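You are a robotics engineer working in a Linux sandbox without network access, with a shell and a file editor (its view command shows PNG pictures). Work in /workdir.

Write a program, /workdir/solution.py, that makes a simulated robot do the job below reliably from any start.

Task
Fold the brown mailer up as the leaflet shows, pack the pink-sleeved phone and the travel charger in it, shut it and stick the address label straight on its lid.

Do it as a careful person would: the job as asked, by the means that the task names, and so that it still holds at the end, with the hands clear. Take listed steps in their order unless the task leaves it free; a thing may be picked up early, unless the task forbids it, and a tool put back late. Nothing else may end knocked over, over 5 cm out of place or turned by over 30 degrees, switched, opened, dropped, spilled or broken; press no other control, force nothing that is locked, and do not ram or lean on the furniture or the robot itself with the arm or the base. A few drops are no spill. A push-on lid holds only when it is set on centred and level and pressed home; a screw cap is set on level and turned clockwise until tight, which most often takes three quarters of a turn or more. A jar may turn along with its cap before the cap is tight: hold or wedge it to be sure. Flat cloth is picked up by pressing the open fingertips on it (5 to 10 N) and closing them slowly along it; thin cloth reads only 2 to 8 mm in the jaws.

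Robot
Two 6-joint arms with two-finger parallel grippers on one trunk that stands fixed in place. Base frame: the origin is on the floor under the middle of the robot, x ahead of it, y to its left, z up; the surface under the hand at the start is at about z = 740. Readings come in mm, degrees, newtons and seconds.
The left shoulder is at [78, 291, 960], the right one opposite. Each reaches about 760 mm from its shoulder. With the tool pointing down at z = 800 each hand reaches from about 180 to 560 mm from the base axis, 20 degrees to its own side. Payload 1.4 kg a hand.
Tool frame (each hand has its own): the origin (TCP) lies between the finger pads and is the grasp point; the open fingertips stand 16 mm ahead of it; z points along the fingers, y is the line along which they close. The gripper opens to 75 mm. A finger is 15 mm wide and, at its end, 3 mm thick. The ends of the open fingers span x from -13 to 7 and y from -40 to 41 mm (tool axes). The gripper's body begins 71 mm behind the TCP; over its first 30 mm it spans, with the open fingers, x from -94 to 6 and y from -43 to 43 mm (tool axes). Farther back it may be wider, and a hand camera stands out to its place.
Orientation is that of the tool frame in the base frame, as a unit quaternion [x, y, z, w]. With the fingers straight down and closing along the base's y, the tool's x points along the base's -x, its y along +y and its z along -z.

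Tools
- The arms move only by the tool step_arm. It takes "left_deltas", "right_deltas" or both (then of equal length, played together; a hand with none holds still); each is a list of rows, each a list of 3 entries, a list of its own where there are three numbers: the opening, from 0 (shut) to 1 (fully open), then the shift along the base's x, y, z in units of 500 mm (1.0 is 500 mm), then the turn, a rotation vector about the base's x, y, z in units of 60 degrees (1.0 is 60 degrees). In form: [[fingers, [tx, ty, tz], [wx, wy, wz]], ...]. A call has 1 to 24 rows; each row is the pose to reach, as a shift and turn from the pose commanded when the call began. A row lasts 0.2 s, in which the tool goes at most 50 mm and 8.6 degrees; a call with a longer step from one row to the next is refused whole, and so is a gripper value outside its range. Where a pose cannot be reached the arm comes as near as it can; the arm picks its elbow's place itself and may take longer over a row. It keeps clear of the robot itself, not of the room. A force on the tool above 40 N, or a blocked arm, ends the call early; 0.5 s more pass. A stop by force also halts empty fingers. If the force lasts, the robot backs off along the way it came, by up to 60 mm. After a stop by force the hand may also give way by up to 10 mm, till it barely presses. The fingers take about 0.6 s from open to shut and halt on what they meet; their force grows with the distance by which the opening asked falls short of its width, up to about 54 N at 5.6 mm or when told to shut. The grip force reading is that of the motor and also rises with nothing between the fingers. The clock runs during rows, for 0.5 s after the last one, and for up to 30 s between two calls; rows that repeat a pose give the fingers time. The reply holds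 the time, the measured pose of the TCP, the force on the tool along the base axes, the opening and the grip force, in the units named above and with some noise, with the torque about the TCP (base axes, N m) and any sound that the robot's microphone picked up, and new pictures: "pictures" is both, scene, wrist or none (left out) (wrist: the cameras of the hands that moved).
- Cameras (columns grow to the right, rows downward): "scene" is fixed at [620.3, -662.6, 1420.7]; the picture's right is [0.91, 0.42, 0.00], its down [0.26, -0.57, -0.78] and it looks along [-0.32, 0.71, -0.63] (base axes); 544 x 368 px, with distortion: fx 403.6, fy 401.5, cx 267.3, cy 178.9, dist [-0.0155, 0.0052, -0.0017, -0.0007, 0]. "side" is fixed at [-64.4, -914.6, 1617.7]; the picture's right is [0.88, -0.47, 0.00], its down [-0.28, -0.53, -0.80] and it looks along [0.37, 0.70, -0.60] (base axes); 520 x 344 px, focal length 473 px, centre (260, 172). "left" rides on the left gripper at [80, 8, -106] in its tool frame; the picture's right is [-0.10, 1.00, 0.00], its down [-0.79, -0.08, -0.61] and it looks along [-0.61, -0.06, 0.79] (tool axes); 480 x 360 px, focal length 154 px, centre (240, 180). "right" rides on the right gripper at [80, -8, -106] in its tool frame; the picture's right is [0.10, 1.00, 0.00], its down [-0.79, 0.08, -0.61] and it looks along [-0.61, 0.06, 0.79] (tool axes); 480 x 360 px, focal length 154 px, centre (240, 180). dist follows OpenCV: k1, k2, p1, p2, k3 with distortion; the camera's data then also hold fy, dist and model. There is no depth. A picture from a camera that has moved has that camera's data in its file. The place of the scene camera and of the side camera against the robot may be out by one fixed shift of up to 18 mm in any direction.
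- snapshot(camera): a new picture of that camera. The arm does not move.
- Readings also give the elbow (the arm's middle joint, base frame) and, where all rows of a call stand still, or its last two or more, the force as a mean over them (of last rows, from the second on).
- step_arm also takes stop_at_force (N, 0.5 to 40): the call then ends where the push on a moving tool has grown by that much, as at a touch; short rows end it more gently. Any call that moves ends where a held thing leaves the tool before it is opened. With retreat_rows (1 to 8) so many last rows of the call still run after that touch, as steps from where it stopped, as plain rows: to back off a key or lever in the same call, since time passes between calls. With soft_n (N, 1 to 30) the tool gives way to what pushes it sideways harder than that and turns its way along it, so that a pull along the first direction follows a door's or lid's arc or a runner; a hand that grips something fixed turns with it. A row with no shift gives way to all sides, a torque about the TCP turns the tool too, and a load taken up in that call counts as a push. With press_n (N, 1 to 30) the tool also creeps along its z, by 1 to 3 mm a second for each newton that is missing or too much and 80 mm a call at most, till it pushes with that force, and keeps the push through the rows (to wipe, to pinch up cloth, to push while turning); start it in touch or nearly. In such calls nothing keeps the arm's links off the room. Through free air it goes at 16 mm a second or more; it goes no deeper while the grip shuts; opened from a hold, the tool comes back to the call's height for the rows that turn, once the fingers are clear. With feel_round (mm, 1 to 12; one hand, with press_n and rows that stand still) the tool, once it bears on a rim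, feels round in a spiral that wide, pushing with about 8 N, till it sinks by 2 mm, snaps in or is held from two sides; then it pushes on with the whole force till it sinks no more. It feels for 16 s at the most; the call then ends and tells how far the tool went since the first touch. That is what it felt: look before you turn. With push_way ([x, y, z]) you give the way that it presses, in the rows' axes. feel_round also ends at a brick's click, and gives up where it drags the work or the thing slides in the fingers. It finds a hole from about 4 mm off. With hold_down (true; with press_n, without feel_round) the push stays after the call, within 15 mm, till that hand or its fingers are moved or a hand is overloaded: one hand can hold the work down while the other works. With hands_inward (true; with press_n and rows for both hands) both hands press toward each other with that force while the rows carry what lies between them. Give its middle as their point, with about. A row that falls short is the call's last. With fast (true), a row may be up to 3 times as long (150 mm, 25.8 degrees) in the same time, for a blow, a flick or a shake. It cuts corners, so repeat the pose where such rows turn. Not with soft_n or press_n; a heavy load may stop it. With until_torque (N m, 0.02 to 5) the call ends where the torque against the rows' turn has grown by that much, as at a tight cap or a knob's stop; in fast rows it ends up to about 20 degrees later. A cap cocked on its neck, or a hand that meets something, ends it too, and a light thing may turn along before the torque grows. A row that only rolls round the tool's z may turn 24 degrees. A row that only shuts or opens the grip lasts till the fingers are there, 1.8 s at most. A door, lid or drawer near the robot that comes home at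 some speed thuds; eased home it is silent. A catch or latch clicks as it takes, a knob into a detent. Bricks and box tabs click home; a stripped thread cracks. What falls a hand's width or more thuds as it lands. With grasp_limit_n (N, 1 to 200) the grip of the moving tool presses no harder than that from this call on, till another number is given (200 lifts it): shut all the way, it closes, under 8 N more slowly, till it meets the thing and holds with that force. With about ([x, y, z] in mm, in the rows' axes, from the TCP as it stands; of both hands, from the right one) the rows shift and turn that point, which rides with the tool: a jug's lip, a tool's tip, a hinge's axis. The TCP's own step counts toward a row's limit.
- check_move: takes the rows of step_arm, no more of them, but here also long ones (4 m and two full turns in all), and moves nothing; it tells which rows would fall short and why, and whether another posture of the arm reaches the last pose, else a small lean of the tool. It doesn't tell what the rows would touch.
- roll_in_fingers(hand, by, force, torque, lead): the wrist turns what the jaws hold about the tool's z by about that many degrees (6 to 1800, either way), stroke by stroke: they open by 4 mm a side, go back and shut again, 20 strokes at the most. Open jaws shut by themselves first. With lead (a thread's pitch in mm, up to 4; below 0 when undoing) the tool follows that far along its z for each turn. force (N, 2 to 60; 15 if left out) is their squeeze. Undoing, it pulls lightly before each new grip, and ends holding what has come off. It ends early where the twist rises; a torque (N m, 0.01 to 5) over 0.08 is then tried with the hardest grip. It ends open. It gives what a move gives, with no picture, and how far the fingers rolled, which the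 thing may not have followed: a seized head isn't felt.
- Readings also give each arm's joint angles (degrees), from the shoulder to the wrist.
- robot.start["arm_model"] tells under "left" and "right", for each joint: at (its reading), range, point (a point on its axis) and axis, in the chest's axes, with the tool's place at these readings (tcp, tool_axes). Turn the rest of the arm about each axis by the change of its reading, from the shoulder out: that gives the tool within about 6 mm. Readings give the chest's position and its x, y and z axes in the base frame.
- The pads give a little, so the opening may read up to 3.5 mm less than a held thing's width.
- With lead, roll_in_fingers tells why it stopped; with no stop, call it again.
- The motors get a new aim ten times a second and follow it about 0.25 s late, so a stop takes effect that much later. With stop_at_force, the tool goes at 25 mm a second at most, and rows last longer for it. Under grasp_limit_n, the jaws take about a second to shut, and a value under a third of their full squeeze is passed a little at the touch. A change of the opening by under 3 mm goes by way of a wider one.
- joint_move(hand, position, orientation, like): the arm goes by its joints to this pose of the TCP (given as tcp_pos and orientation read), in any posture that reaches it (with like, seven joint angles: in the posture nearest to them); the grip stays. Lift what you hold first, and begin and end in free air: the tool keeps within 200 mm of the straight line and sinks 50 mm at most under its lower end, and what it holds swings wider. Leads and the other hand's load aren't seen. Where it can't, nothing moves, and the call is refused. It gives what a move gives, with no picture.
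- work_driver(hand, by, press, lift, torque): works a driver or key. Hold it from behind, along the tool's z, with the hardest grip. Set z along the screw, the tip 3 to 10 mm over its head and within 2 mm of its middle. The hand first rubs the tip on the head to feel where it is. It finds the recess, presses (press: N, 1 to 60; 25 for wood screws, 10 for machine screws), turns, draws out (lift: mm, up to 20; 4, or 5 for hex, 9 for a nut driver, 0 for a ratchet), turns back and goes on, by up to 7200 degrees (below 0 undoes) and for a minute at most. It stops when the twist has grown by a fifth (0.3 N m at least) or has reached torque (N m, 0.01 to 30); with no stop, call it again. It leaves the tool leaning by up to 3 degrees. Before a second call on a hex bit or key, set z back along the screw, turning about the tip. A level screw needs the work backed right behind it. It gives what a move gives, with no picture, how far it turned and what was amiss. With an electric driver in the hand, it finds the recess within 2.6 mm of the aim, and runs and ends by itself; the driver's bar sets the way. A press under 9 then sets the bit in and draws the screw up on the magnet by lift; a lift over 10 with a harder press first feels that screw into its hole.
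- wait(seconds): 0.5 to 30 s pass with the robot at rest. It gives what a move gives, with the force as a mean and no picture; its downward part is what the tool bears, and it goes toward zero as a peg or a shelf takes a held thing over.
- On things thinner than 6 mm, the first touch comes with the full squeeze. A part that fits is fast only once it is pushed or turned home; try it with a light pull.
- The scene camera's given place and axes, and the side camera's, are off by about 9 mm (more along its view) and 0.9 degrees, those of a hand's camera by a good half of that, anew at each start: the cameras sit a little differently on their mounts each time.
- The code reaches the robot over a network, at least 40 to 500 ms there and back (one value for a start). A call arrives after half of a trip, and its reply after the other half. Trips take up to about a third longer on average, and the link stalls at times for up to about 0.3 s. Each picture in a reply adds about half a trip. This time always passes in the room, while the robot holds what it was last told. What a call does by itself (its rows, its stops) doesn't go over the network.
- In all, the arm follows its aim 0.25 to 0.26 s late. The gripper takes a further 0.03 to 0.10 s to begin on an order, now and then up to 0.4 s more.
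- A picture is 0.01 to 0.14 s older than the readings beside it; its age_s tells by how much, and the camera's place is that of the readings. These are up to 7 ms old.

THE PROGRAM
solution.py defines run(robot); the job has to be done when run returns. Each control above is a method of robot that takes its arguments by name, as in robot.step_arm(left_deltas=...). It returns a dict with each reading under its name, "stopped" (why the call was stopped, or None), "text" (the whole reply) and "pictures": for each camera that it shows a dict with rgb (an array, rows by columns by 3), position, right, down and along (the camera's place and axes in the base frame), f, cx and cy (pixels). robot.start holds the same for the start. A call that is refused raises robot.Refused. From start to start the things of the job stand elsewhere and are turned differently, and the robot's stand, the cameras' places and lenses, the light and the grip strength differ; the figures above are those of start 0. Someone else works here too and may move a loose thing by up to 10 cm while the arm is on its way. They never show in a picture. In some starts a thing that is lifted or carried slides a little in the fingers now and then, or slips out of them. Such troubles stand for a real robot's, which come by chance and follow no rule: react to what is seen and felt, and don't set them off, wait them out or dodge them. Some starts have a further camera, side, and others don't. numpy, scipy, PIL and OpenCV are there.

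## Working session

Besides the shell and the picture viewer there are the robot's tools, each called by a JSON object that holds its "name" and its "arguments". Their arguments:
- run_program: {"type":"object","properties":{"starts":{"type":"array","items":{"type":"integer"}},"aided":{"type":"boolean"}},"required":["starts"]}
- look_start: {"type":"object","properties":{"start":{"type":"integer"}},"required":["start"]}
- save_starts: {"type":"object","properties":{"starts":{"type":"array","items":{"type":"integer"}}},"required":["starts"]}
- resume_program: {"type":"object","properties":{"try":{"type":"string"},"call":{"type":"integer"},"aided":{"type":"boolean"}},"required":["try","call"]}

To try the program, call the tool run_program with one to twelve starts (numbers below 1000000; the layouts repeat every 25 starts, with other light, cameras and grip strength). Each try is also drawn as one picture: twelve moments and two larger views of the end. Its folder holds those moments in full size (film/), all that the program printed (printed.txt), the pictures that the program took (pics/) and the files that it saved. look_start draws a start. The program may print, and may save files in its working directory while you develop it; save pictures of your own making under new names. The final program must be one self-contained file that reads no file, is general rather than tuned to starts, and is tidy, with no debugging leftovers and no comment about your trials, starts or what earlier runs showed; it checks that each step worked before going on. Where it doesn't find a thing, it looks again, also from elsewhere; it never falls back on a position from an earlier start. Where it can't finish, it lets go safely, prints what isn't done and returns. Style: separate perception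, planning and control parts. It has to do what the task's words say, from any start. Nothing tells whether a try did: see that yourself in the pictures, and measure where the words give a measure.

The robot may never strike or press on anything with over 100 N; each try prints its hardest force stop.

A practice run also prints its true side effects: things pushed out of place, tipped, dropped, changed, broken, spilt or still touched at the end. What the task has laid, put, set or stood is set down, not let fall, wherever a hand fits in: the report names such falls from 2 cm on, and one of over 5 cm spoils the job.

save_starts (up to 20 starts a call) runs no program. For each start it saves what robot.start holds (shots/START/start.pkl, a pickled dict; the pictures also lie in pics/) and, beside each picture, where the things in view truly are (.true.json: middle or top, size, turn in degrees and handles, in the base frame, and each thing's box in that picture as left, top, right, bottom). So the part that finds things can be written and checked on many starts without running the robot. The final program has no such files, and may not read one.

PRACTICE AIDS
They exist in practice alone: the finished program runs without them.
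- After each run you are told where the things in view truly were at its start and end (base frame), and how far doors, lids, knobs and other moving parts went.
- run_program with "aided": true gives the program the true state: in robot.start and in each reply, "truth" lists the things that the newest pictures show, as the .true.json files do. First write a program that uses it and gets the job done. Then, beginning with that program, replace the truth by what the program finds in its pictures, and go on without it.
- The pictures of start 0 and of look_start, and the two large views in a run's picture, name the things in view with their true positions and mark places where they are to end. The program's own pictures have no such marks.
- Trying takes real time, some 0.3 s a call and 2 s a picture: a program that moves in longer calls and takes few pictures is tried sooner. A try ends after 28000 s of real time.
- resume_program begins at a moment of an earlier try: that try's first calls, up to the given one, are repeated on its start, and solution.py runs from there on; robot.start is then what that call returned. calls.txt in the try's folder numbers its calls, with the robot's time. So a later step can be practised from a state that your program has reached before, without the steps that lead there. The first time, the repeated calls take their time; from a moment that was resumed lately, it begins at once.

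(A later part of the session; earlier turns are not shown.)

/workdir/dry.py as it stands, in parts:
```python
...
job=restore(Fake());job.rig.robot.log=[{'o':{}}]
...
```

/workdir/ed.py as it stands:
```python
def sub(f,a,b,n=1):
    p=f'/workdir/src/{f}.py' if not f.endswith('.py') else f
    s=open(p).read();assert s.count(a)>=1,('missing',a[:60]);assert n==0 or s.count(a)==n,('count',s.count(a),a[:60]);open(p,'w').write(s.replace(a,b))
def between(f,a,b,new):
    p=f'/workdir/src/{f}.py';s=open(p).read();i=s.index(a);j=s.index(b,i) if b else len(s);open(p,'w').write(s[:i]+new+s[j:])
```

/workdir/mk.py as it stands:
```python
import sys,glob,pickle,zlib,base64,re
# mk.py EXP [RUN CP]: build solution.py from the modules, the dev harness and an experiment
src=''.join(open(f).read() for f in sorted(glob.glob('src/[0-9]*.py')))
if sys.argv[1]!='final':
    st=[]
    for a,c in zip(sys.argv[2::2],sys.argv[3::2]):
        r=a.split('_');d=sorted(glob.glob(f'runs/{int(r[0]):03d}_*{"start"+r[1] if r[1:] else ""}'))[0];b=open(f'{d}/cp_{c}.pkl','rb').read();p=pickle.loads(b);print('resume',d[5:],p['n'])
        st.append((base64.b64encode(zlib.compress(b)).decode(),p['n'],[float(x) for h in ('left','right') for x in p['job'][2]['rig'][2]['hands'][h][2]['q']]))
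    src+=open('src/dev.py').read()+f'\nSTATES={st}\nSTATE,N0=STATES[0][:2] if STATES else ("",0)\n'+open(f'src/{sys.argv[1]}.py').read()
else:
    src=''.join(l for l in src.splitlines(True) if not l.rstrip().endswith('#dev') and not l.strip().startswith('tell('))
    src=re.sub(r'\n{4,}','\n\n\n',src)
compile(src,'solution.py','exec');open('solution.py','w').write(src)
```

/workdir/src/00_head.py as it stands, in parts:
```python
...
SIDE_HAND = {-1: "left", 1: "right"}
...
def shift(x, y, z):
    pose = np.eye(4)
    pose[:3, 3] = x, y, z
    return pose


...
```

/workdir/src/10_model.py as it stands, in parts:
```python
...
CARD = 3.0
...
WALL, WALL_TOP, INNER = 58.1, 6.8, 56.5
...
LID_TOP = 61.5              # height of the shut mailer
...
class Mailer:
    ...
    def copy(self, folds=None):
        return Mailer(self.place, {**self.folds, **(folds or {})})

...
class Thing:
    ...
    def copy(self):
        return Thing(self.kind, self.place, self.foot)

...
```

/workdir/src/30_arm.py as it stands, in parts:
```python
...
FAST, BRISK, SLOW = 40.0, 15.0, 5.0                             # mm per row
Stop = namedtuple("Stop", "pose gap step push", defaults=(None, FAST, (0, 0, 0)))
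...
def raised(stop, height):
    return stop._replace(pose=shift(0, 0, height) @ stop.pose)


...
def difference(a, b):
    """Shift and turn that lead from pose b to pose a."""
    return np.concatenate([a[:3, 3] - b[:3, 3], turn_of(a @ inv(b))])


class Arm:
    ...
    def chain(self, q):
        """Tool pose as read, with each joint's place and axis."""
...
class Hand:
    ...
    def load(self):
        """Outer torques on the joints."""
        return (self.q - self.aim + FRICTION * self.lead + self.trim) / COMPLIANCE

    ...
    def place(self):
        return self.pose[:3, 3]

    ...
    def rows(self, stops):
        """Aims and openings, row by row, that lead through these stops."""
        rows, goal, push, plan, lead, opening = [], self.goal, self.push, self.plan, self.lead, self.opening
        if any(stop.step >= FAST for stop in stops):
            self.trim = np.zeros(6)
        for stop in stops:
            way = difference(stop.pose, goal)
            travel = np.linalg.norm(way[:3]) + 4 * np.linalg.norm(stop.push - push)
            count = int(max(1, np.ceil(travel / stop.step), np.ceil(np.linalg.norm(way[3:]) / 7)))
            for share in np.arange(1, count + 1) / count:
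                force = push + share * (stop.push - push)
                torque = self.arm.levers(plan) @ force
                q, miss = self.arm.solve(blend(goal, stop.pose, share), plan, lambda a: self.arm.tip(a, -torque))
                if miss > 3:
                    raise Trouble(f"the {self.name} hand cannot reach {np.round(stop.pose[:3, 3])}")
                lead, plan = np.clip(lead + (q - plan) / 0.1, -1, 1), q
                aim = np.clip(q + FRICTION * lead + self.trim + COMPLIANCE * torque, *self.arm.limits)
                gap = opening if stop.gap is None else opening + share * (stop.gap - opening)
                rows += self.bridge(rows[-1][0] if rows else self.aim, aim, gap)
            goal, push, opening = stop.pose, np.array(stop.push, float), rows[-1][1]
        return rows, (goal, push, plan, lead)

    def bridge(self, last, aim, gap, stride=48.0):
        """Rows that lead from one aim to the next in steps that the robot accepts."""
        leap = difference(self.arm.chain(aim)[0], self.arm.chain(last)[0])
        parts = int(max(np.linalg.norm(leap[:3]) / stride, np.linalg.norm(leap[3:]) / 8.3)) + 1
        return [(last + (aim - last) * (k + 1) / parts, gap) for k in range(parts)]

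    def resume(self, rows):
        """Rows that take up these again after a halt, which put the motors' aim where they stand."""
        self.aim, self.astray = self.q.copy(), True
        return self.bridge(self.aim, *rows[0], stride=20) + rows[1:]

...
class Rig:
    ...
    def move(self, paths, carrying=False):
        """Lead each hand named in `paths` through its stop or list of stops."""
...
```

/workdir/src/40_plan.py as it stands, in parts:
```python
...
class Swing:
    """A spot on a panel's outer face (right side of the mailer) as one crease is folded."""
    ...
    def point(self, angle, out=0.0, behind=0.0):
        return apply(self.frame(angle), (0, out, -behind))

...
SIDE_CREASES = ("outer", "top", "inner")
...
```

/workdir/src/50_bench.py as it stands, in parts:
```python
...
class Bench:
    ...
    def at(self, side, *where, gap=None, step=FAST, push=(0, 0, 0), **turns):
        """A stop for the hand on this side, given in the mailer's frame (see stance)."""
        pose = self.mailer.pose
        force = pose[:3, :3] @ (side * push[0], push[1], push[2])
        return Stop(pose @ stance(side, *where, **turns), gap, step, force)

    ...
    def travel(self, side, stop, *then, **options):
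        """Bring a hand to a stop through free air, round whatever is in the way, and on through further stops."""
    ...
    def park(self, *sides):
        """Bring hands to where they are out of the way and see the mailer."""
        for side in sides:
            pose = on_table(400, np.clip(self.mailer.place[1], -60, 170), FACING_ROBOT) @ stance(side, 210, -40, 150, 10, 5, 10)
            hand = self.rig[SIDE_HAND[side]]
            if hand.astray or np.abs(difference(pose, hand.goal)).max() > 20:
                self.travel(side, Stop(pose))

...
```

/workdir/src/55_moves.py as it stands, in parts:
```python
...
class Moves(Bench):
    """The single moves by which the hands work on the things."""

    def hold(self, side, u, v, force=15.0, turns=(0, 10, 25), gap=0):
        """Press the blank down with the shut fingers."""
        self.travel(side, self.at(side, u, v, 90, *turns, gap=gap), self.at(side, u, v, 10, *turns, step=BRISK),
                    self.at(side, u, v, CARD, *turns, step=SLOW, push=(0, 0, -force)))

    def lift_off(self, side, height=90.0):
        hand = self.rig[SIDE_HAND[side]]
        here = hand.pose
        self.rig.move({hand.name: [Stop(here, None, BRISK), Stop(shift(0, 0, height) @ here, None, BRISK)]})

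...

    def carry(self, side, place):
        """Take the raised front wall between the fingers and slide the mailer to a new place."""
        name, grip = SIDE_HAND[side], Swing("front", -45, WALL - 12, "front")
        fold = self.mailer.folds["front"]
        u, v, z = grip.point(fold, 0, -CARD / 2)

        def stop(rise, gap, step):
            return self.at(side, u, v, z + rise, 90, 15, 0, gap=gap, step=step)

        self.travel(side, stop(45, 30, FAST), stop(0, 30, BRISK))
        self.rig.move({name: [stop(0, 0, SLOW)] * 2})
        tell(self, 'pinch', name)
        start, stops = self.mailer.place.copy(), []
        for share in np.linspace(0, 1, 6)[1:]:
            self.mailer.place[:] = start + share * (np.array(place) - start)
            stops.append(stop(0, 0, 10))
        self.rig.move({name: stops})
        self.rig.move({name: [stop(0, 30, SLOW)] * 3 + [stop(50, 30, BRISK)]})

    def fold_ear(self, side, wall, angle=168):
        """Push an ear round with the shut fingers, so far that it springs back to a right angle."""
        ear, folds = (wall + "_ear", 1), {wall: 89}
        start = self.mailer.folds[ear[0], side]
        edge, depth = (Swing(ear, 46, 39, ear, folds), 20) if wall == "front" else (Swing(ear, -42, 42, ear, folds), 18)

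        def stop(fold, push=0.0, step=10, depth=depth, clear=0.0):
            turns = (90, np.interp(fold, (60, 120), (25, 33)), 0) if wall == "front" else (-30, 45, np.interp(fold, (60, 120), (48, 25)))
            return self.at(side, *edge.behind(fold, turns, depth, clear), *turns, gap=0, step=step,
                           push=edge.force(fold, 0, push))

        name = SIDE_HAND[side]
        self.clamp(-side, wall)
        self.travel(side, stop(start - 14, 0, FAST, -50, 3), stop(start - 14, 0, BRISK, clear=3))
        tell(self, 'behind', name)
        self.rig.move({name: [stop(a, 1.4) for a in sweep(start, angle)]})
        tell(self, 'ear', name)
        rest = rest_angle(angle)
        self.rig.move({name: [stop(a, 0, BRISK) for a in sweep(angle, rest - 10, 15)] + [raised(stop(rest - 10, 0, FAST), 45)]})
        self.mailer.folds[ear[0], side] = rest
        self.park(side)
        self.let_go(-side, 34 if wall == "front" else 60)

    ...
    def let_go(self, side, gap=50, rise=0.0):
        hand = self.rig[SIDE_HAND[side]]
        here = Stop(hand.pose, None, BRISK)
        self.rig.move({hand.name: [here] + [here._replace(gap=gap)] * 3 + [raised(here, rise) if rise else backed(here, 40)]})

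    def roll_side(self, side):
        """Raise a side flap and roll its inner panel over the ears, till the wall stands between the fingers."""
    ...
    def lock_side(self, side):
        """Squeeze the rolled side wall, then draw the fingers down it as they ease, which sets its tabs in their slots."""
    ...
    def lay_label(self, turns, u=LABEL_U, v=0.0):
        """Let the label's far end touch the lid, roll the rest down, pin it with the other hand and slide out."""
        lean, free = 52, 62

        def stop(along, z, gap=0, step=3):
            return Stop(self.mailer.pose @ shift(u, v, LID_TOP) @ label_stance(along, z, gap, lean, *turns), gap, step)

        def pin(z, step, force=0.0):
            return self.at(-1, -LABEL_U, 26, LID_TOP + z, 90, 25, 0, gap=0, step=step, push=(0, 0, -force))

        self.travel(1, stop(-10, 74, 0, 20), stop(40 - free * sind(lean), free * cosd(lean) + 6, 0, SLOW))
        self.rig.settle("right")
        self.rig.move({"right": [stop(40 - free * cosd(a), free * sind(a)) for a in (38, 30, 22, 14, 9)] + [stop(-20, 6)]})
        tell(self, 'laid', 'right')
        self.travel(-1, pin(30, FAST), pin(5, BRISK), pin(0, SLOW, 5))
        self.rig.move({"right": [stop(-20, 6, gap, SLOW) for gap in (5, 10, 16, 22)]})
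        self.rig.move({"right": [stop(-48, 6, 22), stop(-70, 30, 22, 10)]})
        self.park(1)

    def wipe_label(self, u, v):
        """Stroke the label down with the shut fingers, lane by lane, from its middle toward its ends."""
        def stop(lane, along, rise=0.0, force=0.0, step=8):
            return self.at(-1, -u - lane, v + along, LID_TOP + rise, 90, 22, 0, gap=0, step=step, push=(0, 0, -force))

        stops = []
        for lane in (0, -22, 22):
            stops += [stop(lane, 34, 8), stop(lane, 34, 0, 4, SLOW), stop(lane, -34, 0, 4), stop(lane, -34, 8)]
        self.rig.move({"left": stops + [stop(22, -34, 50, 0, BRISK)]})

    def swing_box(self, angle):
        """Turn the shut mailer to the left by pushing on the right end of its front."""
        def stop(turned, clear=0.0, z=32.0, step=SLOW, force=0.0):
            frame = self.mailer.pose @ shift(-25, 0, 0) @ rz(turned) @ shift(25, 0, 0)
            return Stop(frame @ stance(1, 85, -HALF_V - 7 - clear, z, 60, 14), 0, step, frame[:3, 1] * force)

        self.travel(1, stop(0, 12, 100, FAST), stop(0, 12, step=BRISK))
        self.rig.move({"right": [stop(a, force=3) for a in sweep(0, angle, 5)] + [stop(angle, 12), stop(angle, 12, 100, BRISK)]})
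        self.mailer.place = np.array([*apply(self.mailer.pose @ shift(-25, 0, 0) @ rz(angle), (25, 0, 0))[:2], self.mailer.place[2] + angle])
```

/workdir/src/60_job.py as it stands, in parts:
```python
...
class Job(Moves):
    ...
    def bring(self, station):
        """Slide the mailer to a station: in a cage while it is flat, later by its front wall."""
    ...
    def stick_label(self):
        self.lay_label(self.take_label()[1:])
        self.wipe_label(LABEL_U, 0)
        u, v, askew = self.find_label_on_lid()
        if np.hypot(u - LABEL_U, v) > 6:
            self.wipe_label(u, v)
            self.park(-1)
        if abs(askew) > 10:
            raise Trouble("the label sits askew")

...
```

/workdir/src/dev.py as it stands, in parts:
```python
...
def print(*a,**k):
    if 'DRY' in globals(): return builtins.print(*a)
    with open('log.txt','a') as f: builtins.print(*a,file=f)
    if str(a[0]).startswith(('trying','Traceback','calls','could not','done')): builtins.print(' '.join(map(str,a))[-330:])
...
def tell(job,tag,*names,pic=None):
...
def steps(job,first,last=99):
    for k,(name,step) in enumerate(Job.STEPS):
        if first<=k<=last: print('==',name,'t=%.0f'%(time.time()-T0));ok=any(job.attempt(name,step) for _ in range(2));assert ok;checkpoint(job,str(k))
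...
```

```bash
cd /workdir && cat > src/x33.py <<'E'
def experiment(job,r):
    job.bring('sides');job.ignore=('base',)
    for f in ((52,46,64),(52,48,38),(15,48,64)):
        print(f)
        job.mailer.folds.update(dict(zip([(n,-1) for n in SIDE_CREASES],f)));job.park(-1,1)
        job.roll_side(-1);job.lock_side(-1)
E
python3 mk.py x33 73_11 3 && python3 dry.py -c4 -t 2>&1 | grep -v "^ *\(park\|lift\)" | cut -c1-170 | head -70
```

```text
resume 073_start11 261
   carry:1659 l 2 fin/front:0@0
pinch l[-45. -58.6 47.5] e[-0. -0. -0.] F[0. -0. -0.] g0 | 
   carry:1665 l 10 fin/front:0@7
(52, 46, 64)
   travel:1285 l 11 fin/innerL:3@10
   roll_side:1738 l 10 fin/topL:0@3 fin/outerL:0@3 fin/innerL:0@3
again l[-77.7 -21.7 41.7] e[0. 0. -0.] F[1.4 -0. -0.7] g57 | 
   roll_side:1755 l 9 fin/innerL:0@0 car/innerL:0@7 fin/front_earL:3@5 fin/outerL:4@8
near l[-89.1 -25.2 17.9] e[0. 0. 0.] F[0.5 0. -0. ] g26 | 
   lock_side:1767 l 4 fin/innerL:0@0 car/innerL:0@0 fin/front_earL:0@2
squeezed l[-94.8 -18. 24. ] e[-0. -0. -0.] F[-0. 0. -0.] g4 | 
   lock_side:1769 l 21 fin/innerL:0@0 car/innerL:0@0 fin/outerL:0@10 fin/front_earL:1@0 car/front_earL:2@0
eased l[-94.8 -18. 4. ] e[-0. 0. -0.] F[-0. -0. 0.] g12 | 
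   lock_side:1771 l 2 fin/outerL:0@0 fin/innerL:0@0 car/innerL:0@0 car/topL:3@0
open l[-94.8 -18. 4. ] e[-0. 0. -0.] F[-0. -0. 0.] g22 | 
   lock_side:1775 l 2 fin/innerL:0@0 car/innerL:0@0 fin/outerL:4@0
   lock_side:1767 l 3 fin/innerL:0@0 fin/front_earL:0@1 car/innerL:3@1
squeezed l[-94.8 -18. 24. ] e[0. -0. -0.] F[-0. 0. -0.] g4 | 
   lock_side:1769 l 21 fin/innerL:0@0 car/innerL:0@0 fin/outerL:0@10 fin/front_earL:1@0 car/front_earL:2@0
eased l[-94.8 -18. 4. ] e[-0. 0. -0.] F[-0. -0. 0.] g12 | 
   lock_side:1771 l 2 fin/outerL:0@0 fin/innerL:0@0 car/innerL:0@0 car/topL:3@0
open l[-94.8 -18. 4. ] e[-0. 0. -0.] F[-0. -0. 0.] g22 | 
   lock_side:1775 l 2 fin/innerL:0@0 car/innerL:0@0 fin/outerL:4@0
   let_go:1710 l 9 fin/innerL:0@0 car/innerL:2@1
(52, 48, 38)
   travel:1285 l 9 fin/innerL:2@8
   roll_side:1738 l 14 fin/innerL:0@3 fin/topL:1@8
again l[-77.6 -18.2 53.4] e[0. -0. 0.] F[1.4 -0. -0.6] g68 | 
   roll_side:1755 l 12 fin/innerL:0@0 car/innerL:0@5 fin/topL:1@1 body/innerL:3@11 fin/front_earL:3@8 fin/outerL:4@11
near l[-89.1 -25.2 17.9] e[0. 0. 0.] F[0.5 0. -0. ] g26 | 
   lock_side:1767 l 4 fin/innerL:0@0 car/innerL:0@0 fin/front_earL:0@2
squeezed l[-94.8 -18. 24. ] e[-0. -0. -0.] F[-0. 0. -0.] g4 | 
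   lock_side:1769 l 21 fin/innerL:0@0 car/innerL:0@0 body/innerL:0@0 fin/outerL:0@10 fin/front_earL:1@0 car/front_earL:2@0
eased l[-94.8 -18. 4. ] e[-0. 0. -0.] F[-0. -0. 0.] g12 | 
   lock_side:1771 l 2 fin/outerL:0@0 fin/innerL:0@0 car/innerL:0@0 body/innerL:0@0 car/topL:3@0
open l[-94.8 -18. 4. ] e[-0. 0. -0.] F[-0. -0. 0.] g22 | 
   lock_side:1775 l 2 fin/innerL:0@0 car/innerL:0@0 body/innerL:2@0 fin/outerL:4@0
   lock_side:1767 l 3 fin/innerL:0@0 car/innerL:0@0 fin/front_earL:0@1
squeezed l[-94.8 -18. 24. ] e[0. -0. -0.] F[-0. 0. -0.] g4 | 
   lock_side:1769 l 21 fin/innerL:0@0 car/innerL:0@0 body/innerL:0@0 fin/outerL:0@10 fin/front_earL:1@0 car/front_earL:2@0
eased l[-94.8 -18. 4. ] e[-0. 0. -0.] F[-0. -0. 0.] g12 | 
   lock_side:1771 l 2 fin/outerL:0@0 fin/innerL:0@0 car/innerL:0@0 body/innerL:0@0 car/topL:3@0
open l[-94.8 -18. 4. ] e[-0. 0. -0.] F[-0. -0. 0.] g22 | 
   lock_side:1775 l 2 fin/innerL:0@0 car/innerL:0@0 body/innerL:2@0 fin/outerL:4@0
   let_go:1710 l 9 fin/innerL:0@0 car/innerL:0@0
(15, 48, 64)
   travel:1285 l 9 fin/innerL:2@8
   roll_side:1738 l 18 fin/innerL:0@10
again l[-77.7 -22. 40.9] e[0. 0. -0.] F[1.4 -0.1 -0.7] g56 | 
   roll_side:1755 l 8 fin/innerL:0@0 car/innerL:0@7 fin/front_earL:3@4
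near l[-89.1 -25.2 17.9] e[0. 0. 0.] F[0.5 0. -0. ] g26 | 
   lock_side:1767 l 4 fin/front_earL:0@2
squeezed l[-94.8 -18. 24. ] e[-0. -0. -0.] F[-0. 0. -0.] g4 | 
   lock_side:1769 l 21 car/innerL:0@0 fin/front_earL:1@0 car/front_earL:2@0 fin/outerL:3@20
eased l[-94.8 -18. 4. ] e[-0. 0. -0.] F[-0. -0. 0.] g12 | 
   lock_side:1771 l 2 car/innerL:0@0 fin/outerL:2@0 fin/innerL:4@0
open l[-94.8 -18. 4. ] e[-0. 0. -0.] F[-0. -0. 0.] g22 | 
   lock_side:1775 l 2 car/innerL:0@0 fin/innerL:1@0
   lock_side:1767 l 3 fin/front_earL:0@1
squeezed l[-94.8 -18. 24. ] e[0. -0. -0.] F[-0. 0. -0.] g4 | 
   lock_side:1769 l 21 car/innerL:0@0 fin/front_earL:1@0 car/front_earL:2@0 fin/outerL:3@20
eased l[-94.8 -18. 4. ] e[-0. 0. -0.] F[-0. -0. 0.] g12 | 
   lock_side:1771 l 2 car/innerL:0@0 fin/outerL:2@0 fin/innerL:4@0
open l[-94.8 -18. 4. ] e[-0. 0. -0.] F[-0. -0. 0.] g22 | 
   lock_side:1775 l 2 car/innerL:0@0 fin/innerL:1@0
   let_go:1710 l 9 fin/innerL:2@1
dry ok
```

```bash
cd /workdir && python3 mk.py x32 73_5 3 73_11 3
```

```text
resume 073_start5 262
resume 073_start11 261
```

{"name": "resume_program", "arguments": {"try": "073_start5", "call": 262, "aided": true}}

```text
start 5: the program ran to its end; ended at 752 s after 83 calls; force stops 0; side effects: none; picture: runs/074_start5/film.png
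truly, at the start (base frame, mm): brown mailer middle [424.0, 85.0, 741.0], turned -90.0 degrees; pink-sleeved phone middle [377.0, 398.0, 748.0], turned -102.0 degrees; brown mailer inside top [428.0, 85.0, 743.0], turned -90.0 degrees; travel charger middle [531.0, 326.0, 749.0], turned -129.0 degrees; address label middle [438.0, -289.0, 815.0], turned -64.0 degrees; brown mailer right front ear middle [340.0, -34.0, 741.0], turned to -0.0 degrees (shut 90.0, open 0.0); brown mailer left front ear middle [341.0, 205.0, 741.0], turned to -0.0 degrees (shut 90.0, open 0.0); brown mailer front wall middle [339.0, 85.0, 741.0], turned to -0.0 degrees (shut 90.0, open 0.0); brown mailer right outer wall middle [424.0, -42.0, 741.0], turned to -0.0 degrees (shut 90.0, open 0.0); brown mailer right wall top middle [424.0, -75.0, 741.0], turned to 0.0 degrees (shut 90.0, open 0.0); brown mailer left outer wall middle [425.0, 213.0, 741.0], turned to -0.0 degrees (shut 90.0, open 0.0); brown mailer right inner wall middle [424.0, -106.0, 741.0], turned to 0.0 degrees (shut 90.0, open 0.0); brown mailer left wall top middle [425.0, 245.0, 741.0], turned to 0.0 degrees (shut 90.0, open 0.0); brown mailer left inner wall middle [425.0, 277.0, 741.0], turned to 0.0 degrees (shut 90.0, open 0.0); brown mailer left back ear middle [509.0, 205.0, 741.0], turned to 0.0 degrees (shut 90.0, open 0.0); brown mailer right back ear middle [508.0, -35.0, 741.0], turned to 0.0 degrees (shut 90.0, open 0.0)
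truly, at the end (base frame, mm): brown mailer middle [591.0, 60.0, 763.0], turned -124.0 degrees; pink-sleeved phone middle [412.0, 415.0, 749.0], turned -179.0 degrees; brown mailer inside top [595.0, 58.0, 763.0], turned -124.0 degrees; travel charger middle [376.0, 490.0, 749.0], turned -90.0 degrees; address label middle [438.0, -289.0, 815.0], turned -64.0 degrees; label feeder middle [476.0, -270.0, 777.0], turned -64.0 degrees; brown mailer right inner wall middle [485.0, -99.0, 764.0], turned to -0.0 degrees (shut 90.0, open 0.0); brown mailer right wall top middle [503.0, -73.0, 763.0], turned to 0.7 degrees (shut 90.0, open 0.0); brown mailer right front ear middle [482.0, -7.0, 814.0], turned to -26.5 degrees (shut 90.0, open 0.0); brown mailer right outer wall middle [521.0, -46.0, 763.0], turned to 0.1 degrees (shut 90.0, open 0.0); brown mailer left front ear middle [613.0, 187.0, 814.0], turned to -23.7 degrees (shut 90.0, open 0.0); brown mailer front wall middle [556.0, 84.0, 811.0], turned to 87.4 degrees (shut 90.0, open 0.0); brown mailer right back ear middle [592.0, -84.0, 746.0], turned to 9.0 degrees (shut 90.0, open 0.0); brown mailer left outer wall middle [662.0, 166.0, 763.0], turned to 0.1 degrees (shut 90.0, open 0.0); brown mailer right lid wing middle [670.0, -122.0, 742.0], turned to 0.1 degrees (shut 90.0, open 0.0); brown mailer left wall top middle [680.0, 193.0, 763.0], turned to 1.0 degrees (shut 90.0, open 0.0)
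truly, parts that move: brown mailer right front ear turns from 90 (shut) to 0 (open) degrees: -0 at the start, -61.9 to 49.1 on the way, -26.5 at the end; brown mailer left front ear turns from 90 (shut) to 0 (open) degrees: -0 at the start, -61.9 to -0 on the way, -23.7 at the end; brown mailer front wall turns from 90 (shut) to 0 (open) degrees: -0 at the start, -0 to 156.6 on the way, 87.4 at the end; brown mailer right outer wall turns from 90 (shut) to 0 (open) degrees: -0 at the start, -1.4 to 0.3 on the way, 0.1 at the end; brown mailer right wall top turns from 90 (shut) to 0 (open) degrees: 0 at the start, 0 to 1.1 on the way, 0.7 at the end; brown mailer left outer wall turns from 90 (shut) to 0 (open) degrees: -0 at the start, -0.1 to 1 on the way, 0.1 at the end; brown mailer right inner wall turns from 90 (shut) to 0 (open) degrees: 0 at the start, 0 to 0 on the way, -0 at the end; brown mailer left wall top turns from 90 (shut) to 0 (open) degrees: 0 at the start, 0 to 1.1 on the way, 1 at the end
Traceback run:2293 experiment:2302 bring:2018 carry:1658 travel:1283 route:1225 Trouble('the right hand cannot reach [553.  26. 831.]')
calls 345 real 178
```

{"name": "resume_program", "arguments": {"try": "073_start11", "call": 261, "aided": true}}

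```text
start 11: the program ran to its end; ended at 646 s after 27 calls; force stops 0; side effects: none; picture: runs/075_start11/film.png
truly, at the start (base frame, mm): brown mailer middle [477.0, 48.0, 741.0], turned -54.0 degrees; pink-sleeved phone middle [429.0, 484.0, 748.0], turned -128.0 degrees; brown mailer inside top [481.0, 50.0, 743.0], turned -54.0 degrees; travel charger middle [437.0, 301.0, 749.0], turned 4.0 degrees; address label middle [438.0, -191.0, 815.0], turned -117.0 degrees; brown mailer left inner wall middle [364.0, 202.0, 741.0], turned to 0.0 degrees (shut 90.0, open 0.0); brown mailer left wall top middle [383.0, 176.0, 741.0], turned to 0.0 degrees (shut 90.0, open 0.0); brown mailer left outer wall middle [402.0, 150.0, 741.0], turned to -0.0 degrees (shut 90.0, open 0.0); brown mailer left back ear middle [474.0, 194.0, 741.0], turned to 0.0 degrees (shut 90.0, open 0.0); brown mailer left front ear middle [339.0, 94.0, 741.0], turned to -0.0 degrees (shut 90.0, open 0.0); brown mailer left lid wing middle [550.0, 236.0, 741.0], turned to 0.0 degrees (shut 90.0, open 0.0); label feeder middle [476.0, -210.0, 777.0], turned -117.0 degrees; brown mailer back wall middle [546.0, 99.0, 741.0], turned to -0.0 degrees (shut 90.0, open 0.0); brown mailer front wall middle [409.0, -3.0, 741.0], turned to 0.0 degrees (shut 90.0, open 0.0); brown mailer lid middle [614.0, 148.0, 741.0], turned to -0.0 degrees (shut 90.0, open 0.0); brown mailer tuck flap middle [678.0, 196.0, 741.0], turned to -0.0 degrees (shut 90.0, open 0.0)
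truly, at the end (base frame, mm): brown mailer middle [402.0, 152.0, 742.0], turned -75.0 degrees; pink-sleeved phone middle [380.0, 503.0, 749.0], turned -90.0 degrees; brown mailer inside top [405.0, 153.0, 743.0], turned -75.0 degrees; travel charger middle [478.0, 459.0, 749.0], turned 45.0 degrees; address label middle [438.0, -191.0, 815.0], turned -117.0 degrees; label feeder middle [476.0, -210.0, 777.0], turned -117.0 degrees; brown mailer back wall middle [484.0, 174.0, 742.0], turned to 0.0 degrees (shut 90.0, open 0.0); brown mailer lid middle [565.0, 196.0, 742.0], turned to 0.0 degrees (shut 90.0, open 0.0); brown mailer left back ear middle [451.0, 289.0, 742.0], turned to 0.1 degrees (shut 90.0, open 0.0); brown mailer right back ear middle [514.0, 58.0, 742.0], turned to 0.1 degrees (shut 90.0, open 0.0); brown mailer right inner wall middle [452.0, -33.0, 742.0], turned to 0.1 degrees (shut 90.0, open 0.0); brown mailer left outer wall middle [368.0, 275.0, 742.0], turned to 0.2 degrees (shut 90.0, open 0.0); brown mailer right outer wall middle [435.0, 28.0, 742.0], turned to 0.0 degrees (shut 90.0, open 0.0); brown mailer left lid wing middle [538.0, 301.0, 742.0], turned to 0.0 degrees (shut 90.0, open 0.0); brown mailer right lid wing middle [594.0, 92.0, 742.0], turned to 0.1 degrees (shut 90.0, open 0.0); brown mailer front wall middle [319.0, 129.0, 742.0], turned to -0.3 degrees (shut 90.0, open 0.0)
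truly, parts that move: brown mailer left inner wall turns from 90 (shut) to 0 (open) degrees: 0 at the start, -0.2 to 0 on the way, -0.2 at the end; brown mailer left wall top turns from 90 (shut) to 0 (open) degrees: 0 at the start, -0.3 to 1.9 on the way, -0.2 at the end; brown mailer left outer wall turns from 90 (shut) to 0 (open) degrees: -0 at the start, -0.2 to 0.2 on the way, 0.2 at the end; brown mailer left back ear turns from 90 (shut) to 0 (open) degrees: 0 at the start, 0 to 0.1 on the way, 0.1 at the end; brown mailer left front ear turns from 90 (shut) to 0 (open) degrees: -0 at the start, -0 to -0 on the way, -0 at the end; brown mailer left lid wing turns from 90 (shut) to 0 (open) degrees: 0 at the start, 0 to 0.1 on the way, 0 at the end; brown mailer back wall turns from 90 (shut) to 0 (open) degrees: -0 at the start, -0 to 0.1 on the way, 0 at the end; brown mailer front wall turns from 90 (shut) to 0 (open) degrees: 0 at the start, -0.3 to 0.2 on the way, -0.3 at the end
Traceback run:2293 experiment:2302 bring:2019 inspect:1365 search_mailer:1353 Trouble('the mailer is nowhere to be seen')
calls 288 real 87
```

```bash
cd /workdir
python3 - <<'E'
from ed import *
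sub('30_arm','''                rows += self.bridge(rows[-1][0] if rows else self.aim, aim, gap)
''','''                strain = np.linalg.norm(difference(self.arm.chain(aim)[0], self.arm.chain(q)[0])[:3])
                straining = strain > 75 and np.linalg.norm(stop.push) > np.linalg.norm(push)
                rows += self.bridge(rows[-1][0] if rows else self.aim, aim, gap, SLOW if straining else 48)
''')
sub('30_arm','def bridge(self, last, aim, gap, stride=48.0):','def bridge(self, last, aim, gap, stride):')
sub('30_arm','self.bridge(self.aim, *rows[0], stride=20)','self.bridge(self.aim, *rows[0], SLOW)')
between('55_moves','    def carry(self, side, place):','    def fold_ear(','''    def carry(self, side, place):
        """Take the raised front wall between the fingers and slide the mailer to a new place."""
        hand, grip = self.rig[SIDE_HAND[side]], Swing("front", -45, WALL - 12, "front")

        def stop(fold, gap, step):
            return self.at(side, *grip.point(fold, 0, -CARD / 2), 90, 15, 0, gap=gap, step=step)

        fold = self.mailer.folds["front"]
        self.travel(side, raised(stop(fold, 30, FAST), 45), stop(fold, 30, BRISK))
        self.rig.move({hand.name: [stop(88, 0, SLOW)] * 2})
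        tell(self, 'pinch', hand.name)
        start, stops = self.mailer.place.copy(), []
        for share in np.linspace(0, 1, 6)[1:]:
            self.mailer.place[:] = start + share * (np.array(place) - start)
            stops.append(stop(88, 0, 10))
        self.rig.move({hand.name: stops})
        tell(self, 'carried', hand.name)
        lag = (hand.goal[:3, 3] - hand.place) * (1, 1, 0)
        if np.linalg.norm(lag) > 4:
            self.rig.move({hand.name: Stop(shift(*lag) @ hand.goal, 0, SLOW)})
        self.let_go(side, 30, 50)

''')
between('55_moves','    def wipe_label(self, u, v):','    def swing_box(','''    def wipe_label(self, u, v):
        """Stroke the label down with the shut fingers, lane by lane, while the other hand holds the mailer."""
        def stop(lane, along, rise=0.0, force=0.0, step=8):
            return self.at(1, u + lane, v + along, LID_TOP + rise, 90, 22, 0, gap=0, step=step, push=(0, 0, -force))

        self.hold(-1, 78, 0, 12, (90, 30, 0), LID_TOP)
        self.travel(1, stop(0, 34, 30, 0, FAST))
        for lane in (0, -22, 22):
            self.rig.move({"right": [stop(lane, 34, 8), stop(lane, 34, 0, 4, SLOW), stop(lane, -34, 0, 4)]})
            tell(self, 'wiped', 'right')
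            self.rig.move({"right": [stop(lane, -34), stop(lane, -34, 10)]})
        self.park(1)
        self.lift_off(-1, 40)

''')
between('55_moves','    def hold(self','    def lift_off','''    def hold(self, side, u, v, force, turns, z=CARD):
        """Press the mailer down with the shut fingers."""
        self.travel(side, self.at(side, u, v, max(90, z + 30), *turns, gap=0), self.at(side, u, v, z + 7, *turns, step=BRISK),
                    self.at(side, u, v, z, *turns, step=SLOW, push=(0, 0, -force)))

''')
sub('55_moves','''        self.rig.move({"right": [stop(-48, 6, 22), stop(-70, 30, 22, 10)]})
        self.park(1)
''','''        self.rig.move({"right": [stop(-48, 6, 22), stop(-70, 30, 22, 10)]})
        self.lift_off(-1, 25)
''')
sub('60_job','''            self.wipe_label(u, v)
            self.park(-1)
''','''            self.wipe_label(u, v)
            self.park(-1)
''')
E
python3 - <<'E'
import pickle
for s in (2,20):
    L=pickle.load(open(f'/workdir/runs/073_start{s}/log.pkl','rb'))
    T={}
    for e in L:
        for t in e['o'].get('truth') or []: T[t['name']]=t
    print(T['address label']);print(T['brown mailer']);print(T['brown mailer lid'])
E
cat > src/x33.py <<'E'
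def experiment(job,r):
    job.ignore=('base','lid')
    job.stick_label()
E
python3 mk.py x33 73_2 7 && python3 dry.py -c10 2>&1 | cut -c1-170 | head -40
```

```text
{'name': 'address label', 'centre': [340.0, 14.0, 799.0], 'size': [60.0, 80.0, 0.0], 'yaw': -102.0, 'tilt': 2, 'foot_top_z': [797.0, 801.0], 'n': 406}
{'name': 'brown mailer', 'centre': [348.0, 30.0, 741.0], 'size': [196.0, 113.0, 3.0], 'yaw': -102.0, 'tilt': 0, 'foot_top_z': [740.0, 743.0], 'n': 406}
{'name': 'brown mailer lid', 'centre': [348.0, 30.0, 797.0], 'moves': 'turns', 'axis': [-0.22, -0.98, 0.0], 'pivot': [401.0, 18.0, 799.0], 'now': 91.1, 'shut_open': [90.0, 0.0], 'n': 403}
{'name': 'address label', 'centre': [378.0, -1.0, 799.0], 'size': [60.0, 80.0, 0.0], 'yaw': -92.0, 'tilt': 2, 'foot_top_z': [797.0, 801.0], 'n': 441}
{'name': 'brown mailer', 'centre': [379.0, 21.0, 741.0], 'size': [196.0, 113.0, 3.0], 'yaw': -91.0, 'tilt': 0, 'foot_top_z': [740.0, 743.0], 'n': 441}
{'name': 'brown mailer lid', 'centre': [379.0, 21.0, 797.0], 'moves': 'turns', 'axis': [-0.01, -1.0, 0.0], 'pivot': [434.0, 20.0, 799.0], 'now': 91.1, 'shut_open': [90.0, 0.0], 'n': 438}
resume 073_start2 377
   label turns (25, 90, 0) 14.49134078322271
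   travel:1287 l 7 fin/topL:3@6 fin/wingL:3@6 fin/innerL:4@6 fin/outerL:6@6
   travel:1287 r 18 car/OTHER:1@17 body/OTHER:8@17 fin/OTHER:14@17
   wipe_label:1959 r 14 body/OTHER:2@3 car/OTHER:2@5 j6/OTHER:14@4
   wipe_label:1961 r 3 body/OTHER:2@0 car/OTHER:2@2
   wipe_label:1959 r 20 car/OTHER:0@17 body/OTHER:1@6 j6/OTHER:1@17 j5/OTHER:4@12 fin/OTHER:14@8
   wipe_label:1961 r 3 body/OTHER:1@0 car/OTHER:2@2 j6/OTHER:2@0 fin/OTHER:8@2
   wipe_label:1959 r 22 body/OTHER:1@3 car/OTHER:2@8 j6/OTHER:7@0
   wipe_label:1961 r 3 car/OTHER:9@2 body/OTHER:9@0
   travel:1287 r 17 car/OTHER:8@0
dry ok
```

```bash
cd /workdir && python3 - <<'E'
from ed import *
sub('55_moves','LID_TOP + rise, 90, 22, 0, gap=0','LID_TOP + rise, 0, 18, 15, gap=0')
sub('55_moves','self.hold(-1, 78, 0, 12, (90, 30, 0), LID_TOP)','self.hold(-1, 74, 0, 12, (0, 10, 22), LID_TOP)')
sub('55_moves','''        self.rig.move({"right": [stop(-48, 6, 22), stop(-70, 30, 22, 10)]})
''','''        self.rig.move({"right": [stop(-48, 6, 22), stop(-70, 30, 22, 10)]})
        self.park(1)
''')
E
python3 mk.py x33 73_2 7 && python3 dry.py -c10 2>&1 | cut -c1-170 | head -40
```

```text
resume 073_start2 377
   label turns (25, 90, 0) 14.49134078322271
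   travel:1287 l 19 fin/wingL:4@18 fin/topL:4@18 fin/innerL:4@18 fin/outerL:9@18
dry ok
```

```bash
cd /workdir && cat > src/x34.py <<'E'
def experiment(job,r):
    lock=Moves.lock_side;done=[]
    def spoil(s,side):
        if done: return lock(s,side)
        done.append(1);print('SPOILT');s.rig.heard='';s.let_go(side,60,70);s.mailer.folds.update({(c,side):90 for c in SIDE_CREASES});s.park(side);s.lift_off(-side)
    if int(r.start['left_tcp_pos'][0])%3==0: Moves.lock_side=spoil
    steps(job,0)
E
python3 - <<'E'
import pickle
for s in range(25):
    st=pickle.load(open(f'/workdir/shots/{s}/start.pkl','rb'));print(s,int(st['left_tcp_pos'][0])%3,end='; ')
E
python3 mk.py x34
```

```text
0 1; 1 0; 2 1; 3 2; 4 1; 5 1; 6 0; 7 1; 8 1; 9 1; 10 0; 11 2; 12 1; 13 1; 14 1; 15 1; 16 0; 17 1; 18 2; 19 0; 20 2; 21 2; 22 1; 23 2; 24 1; 
```

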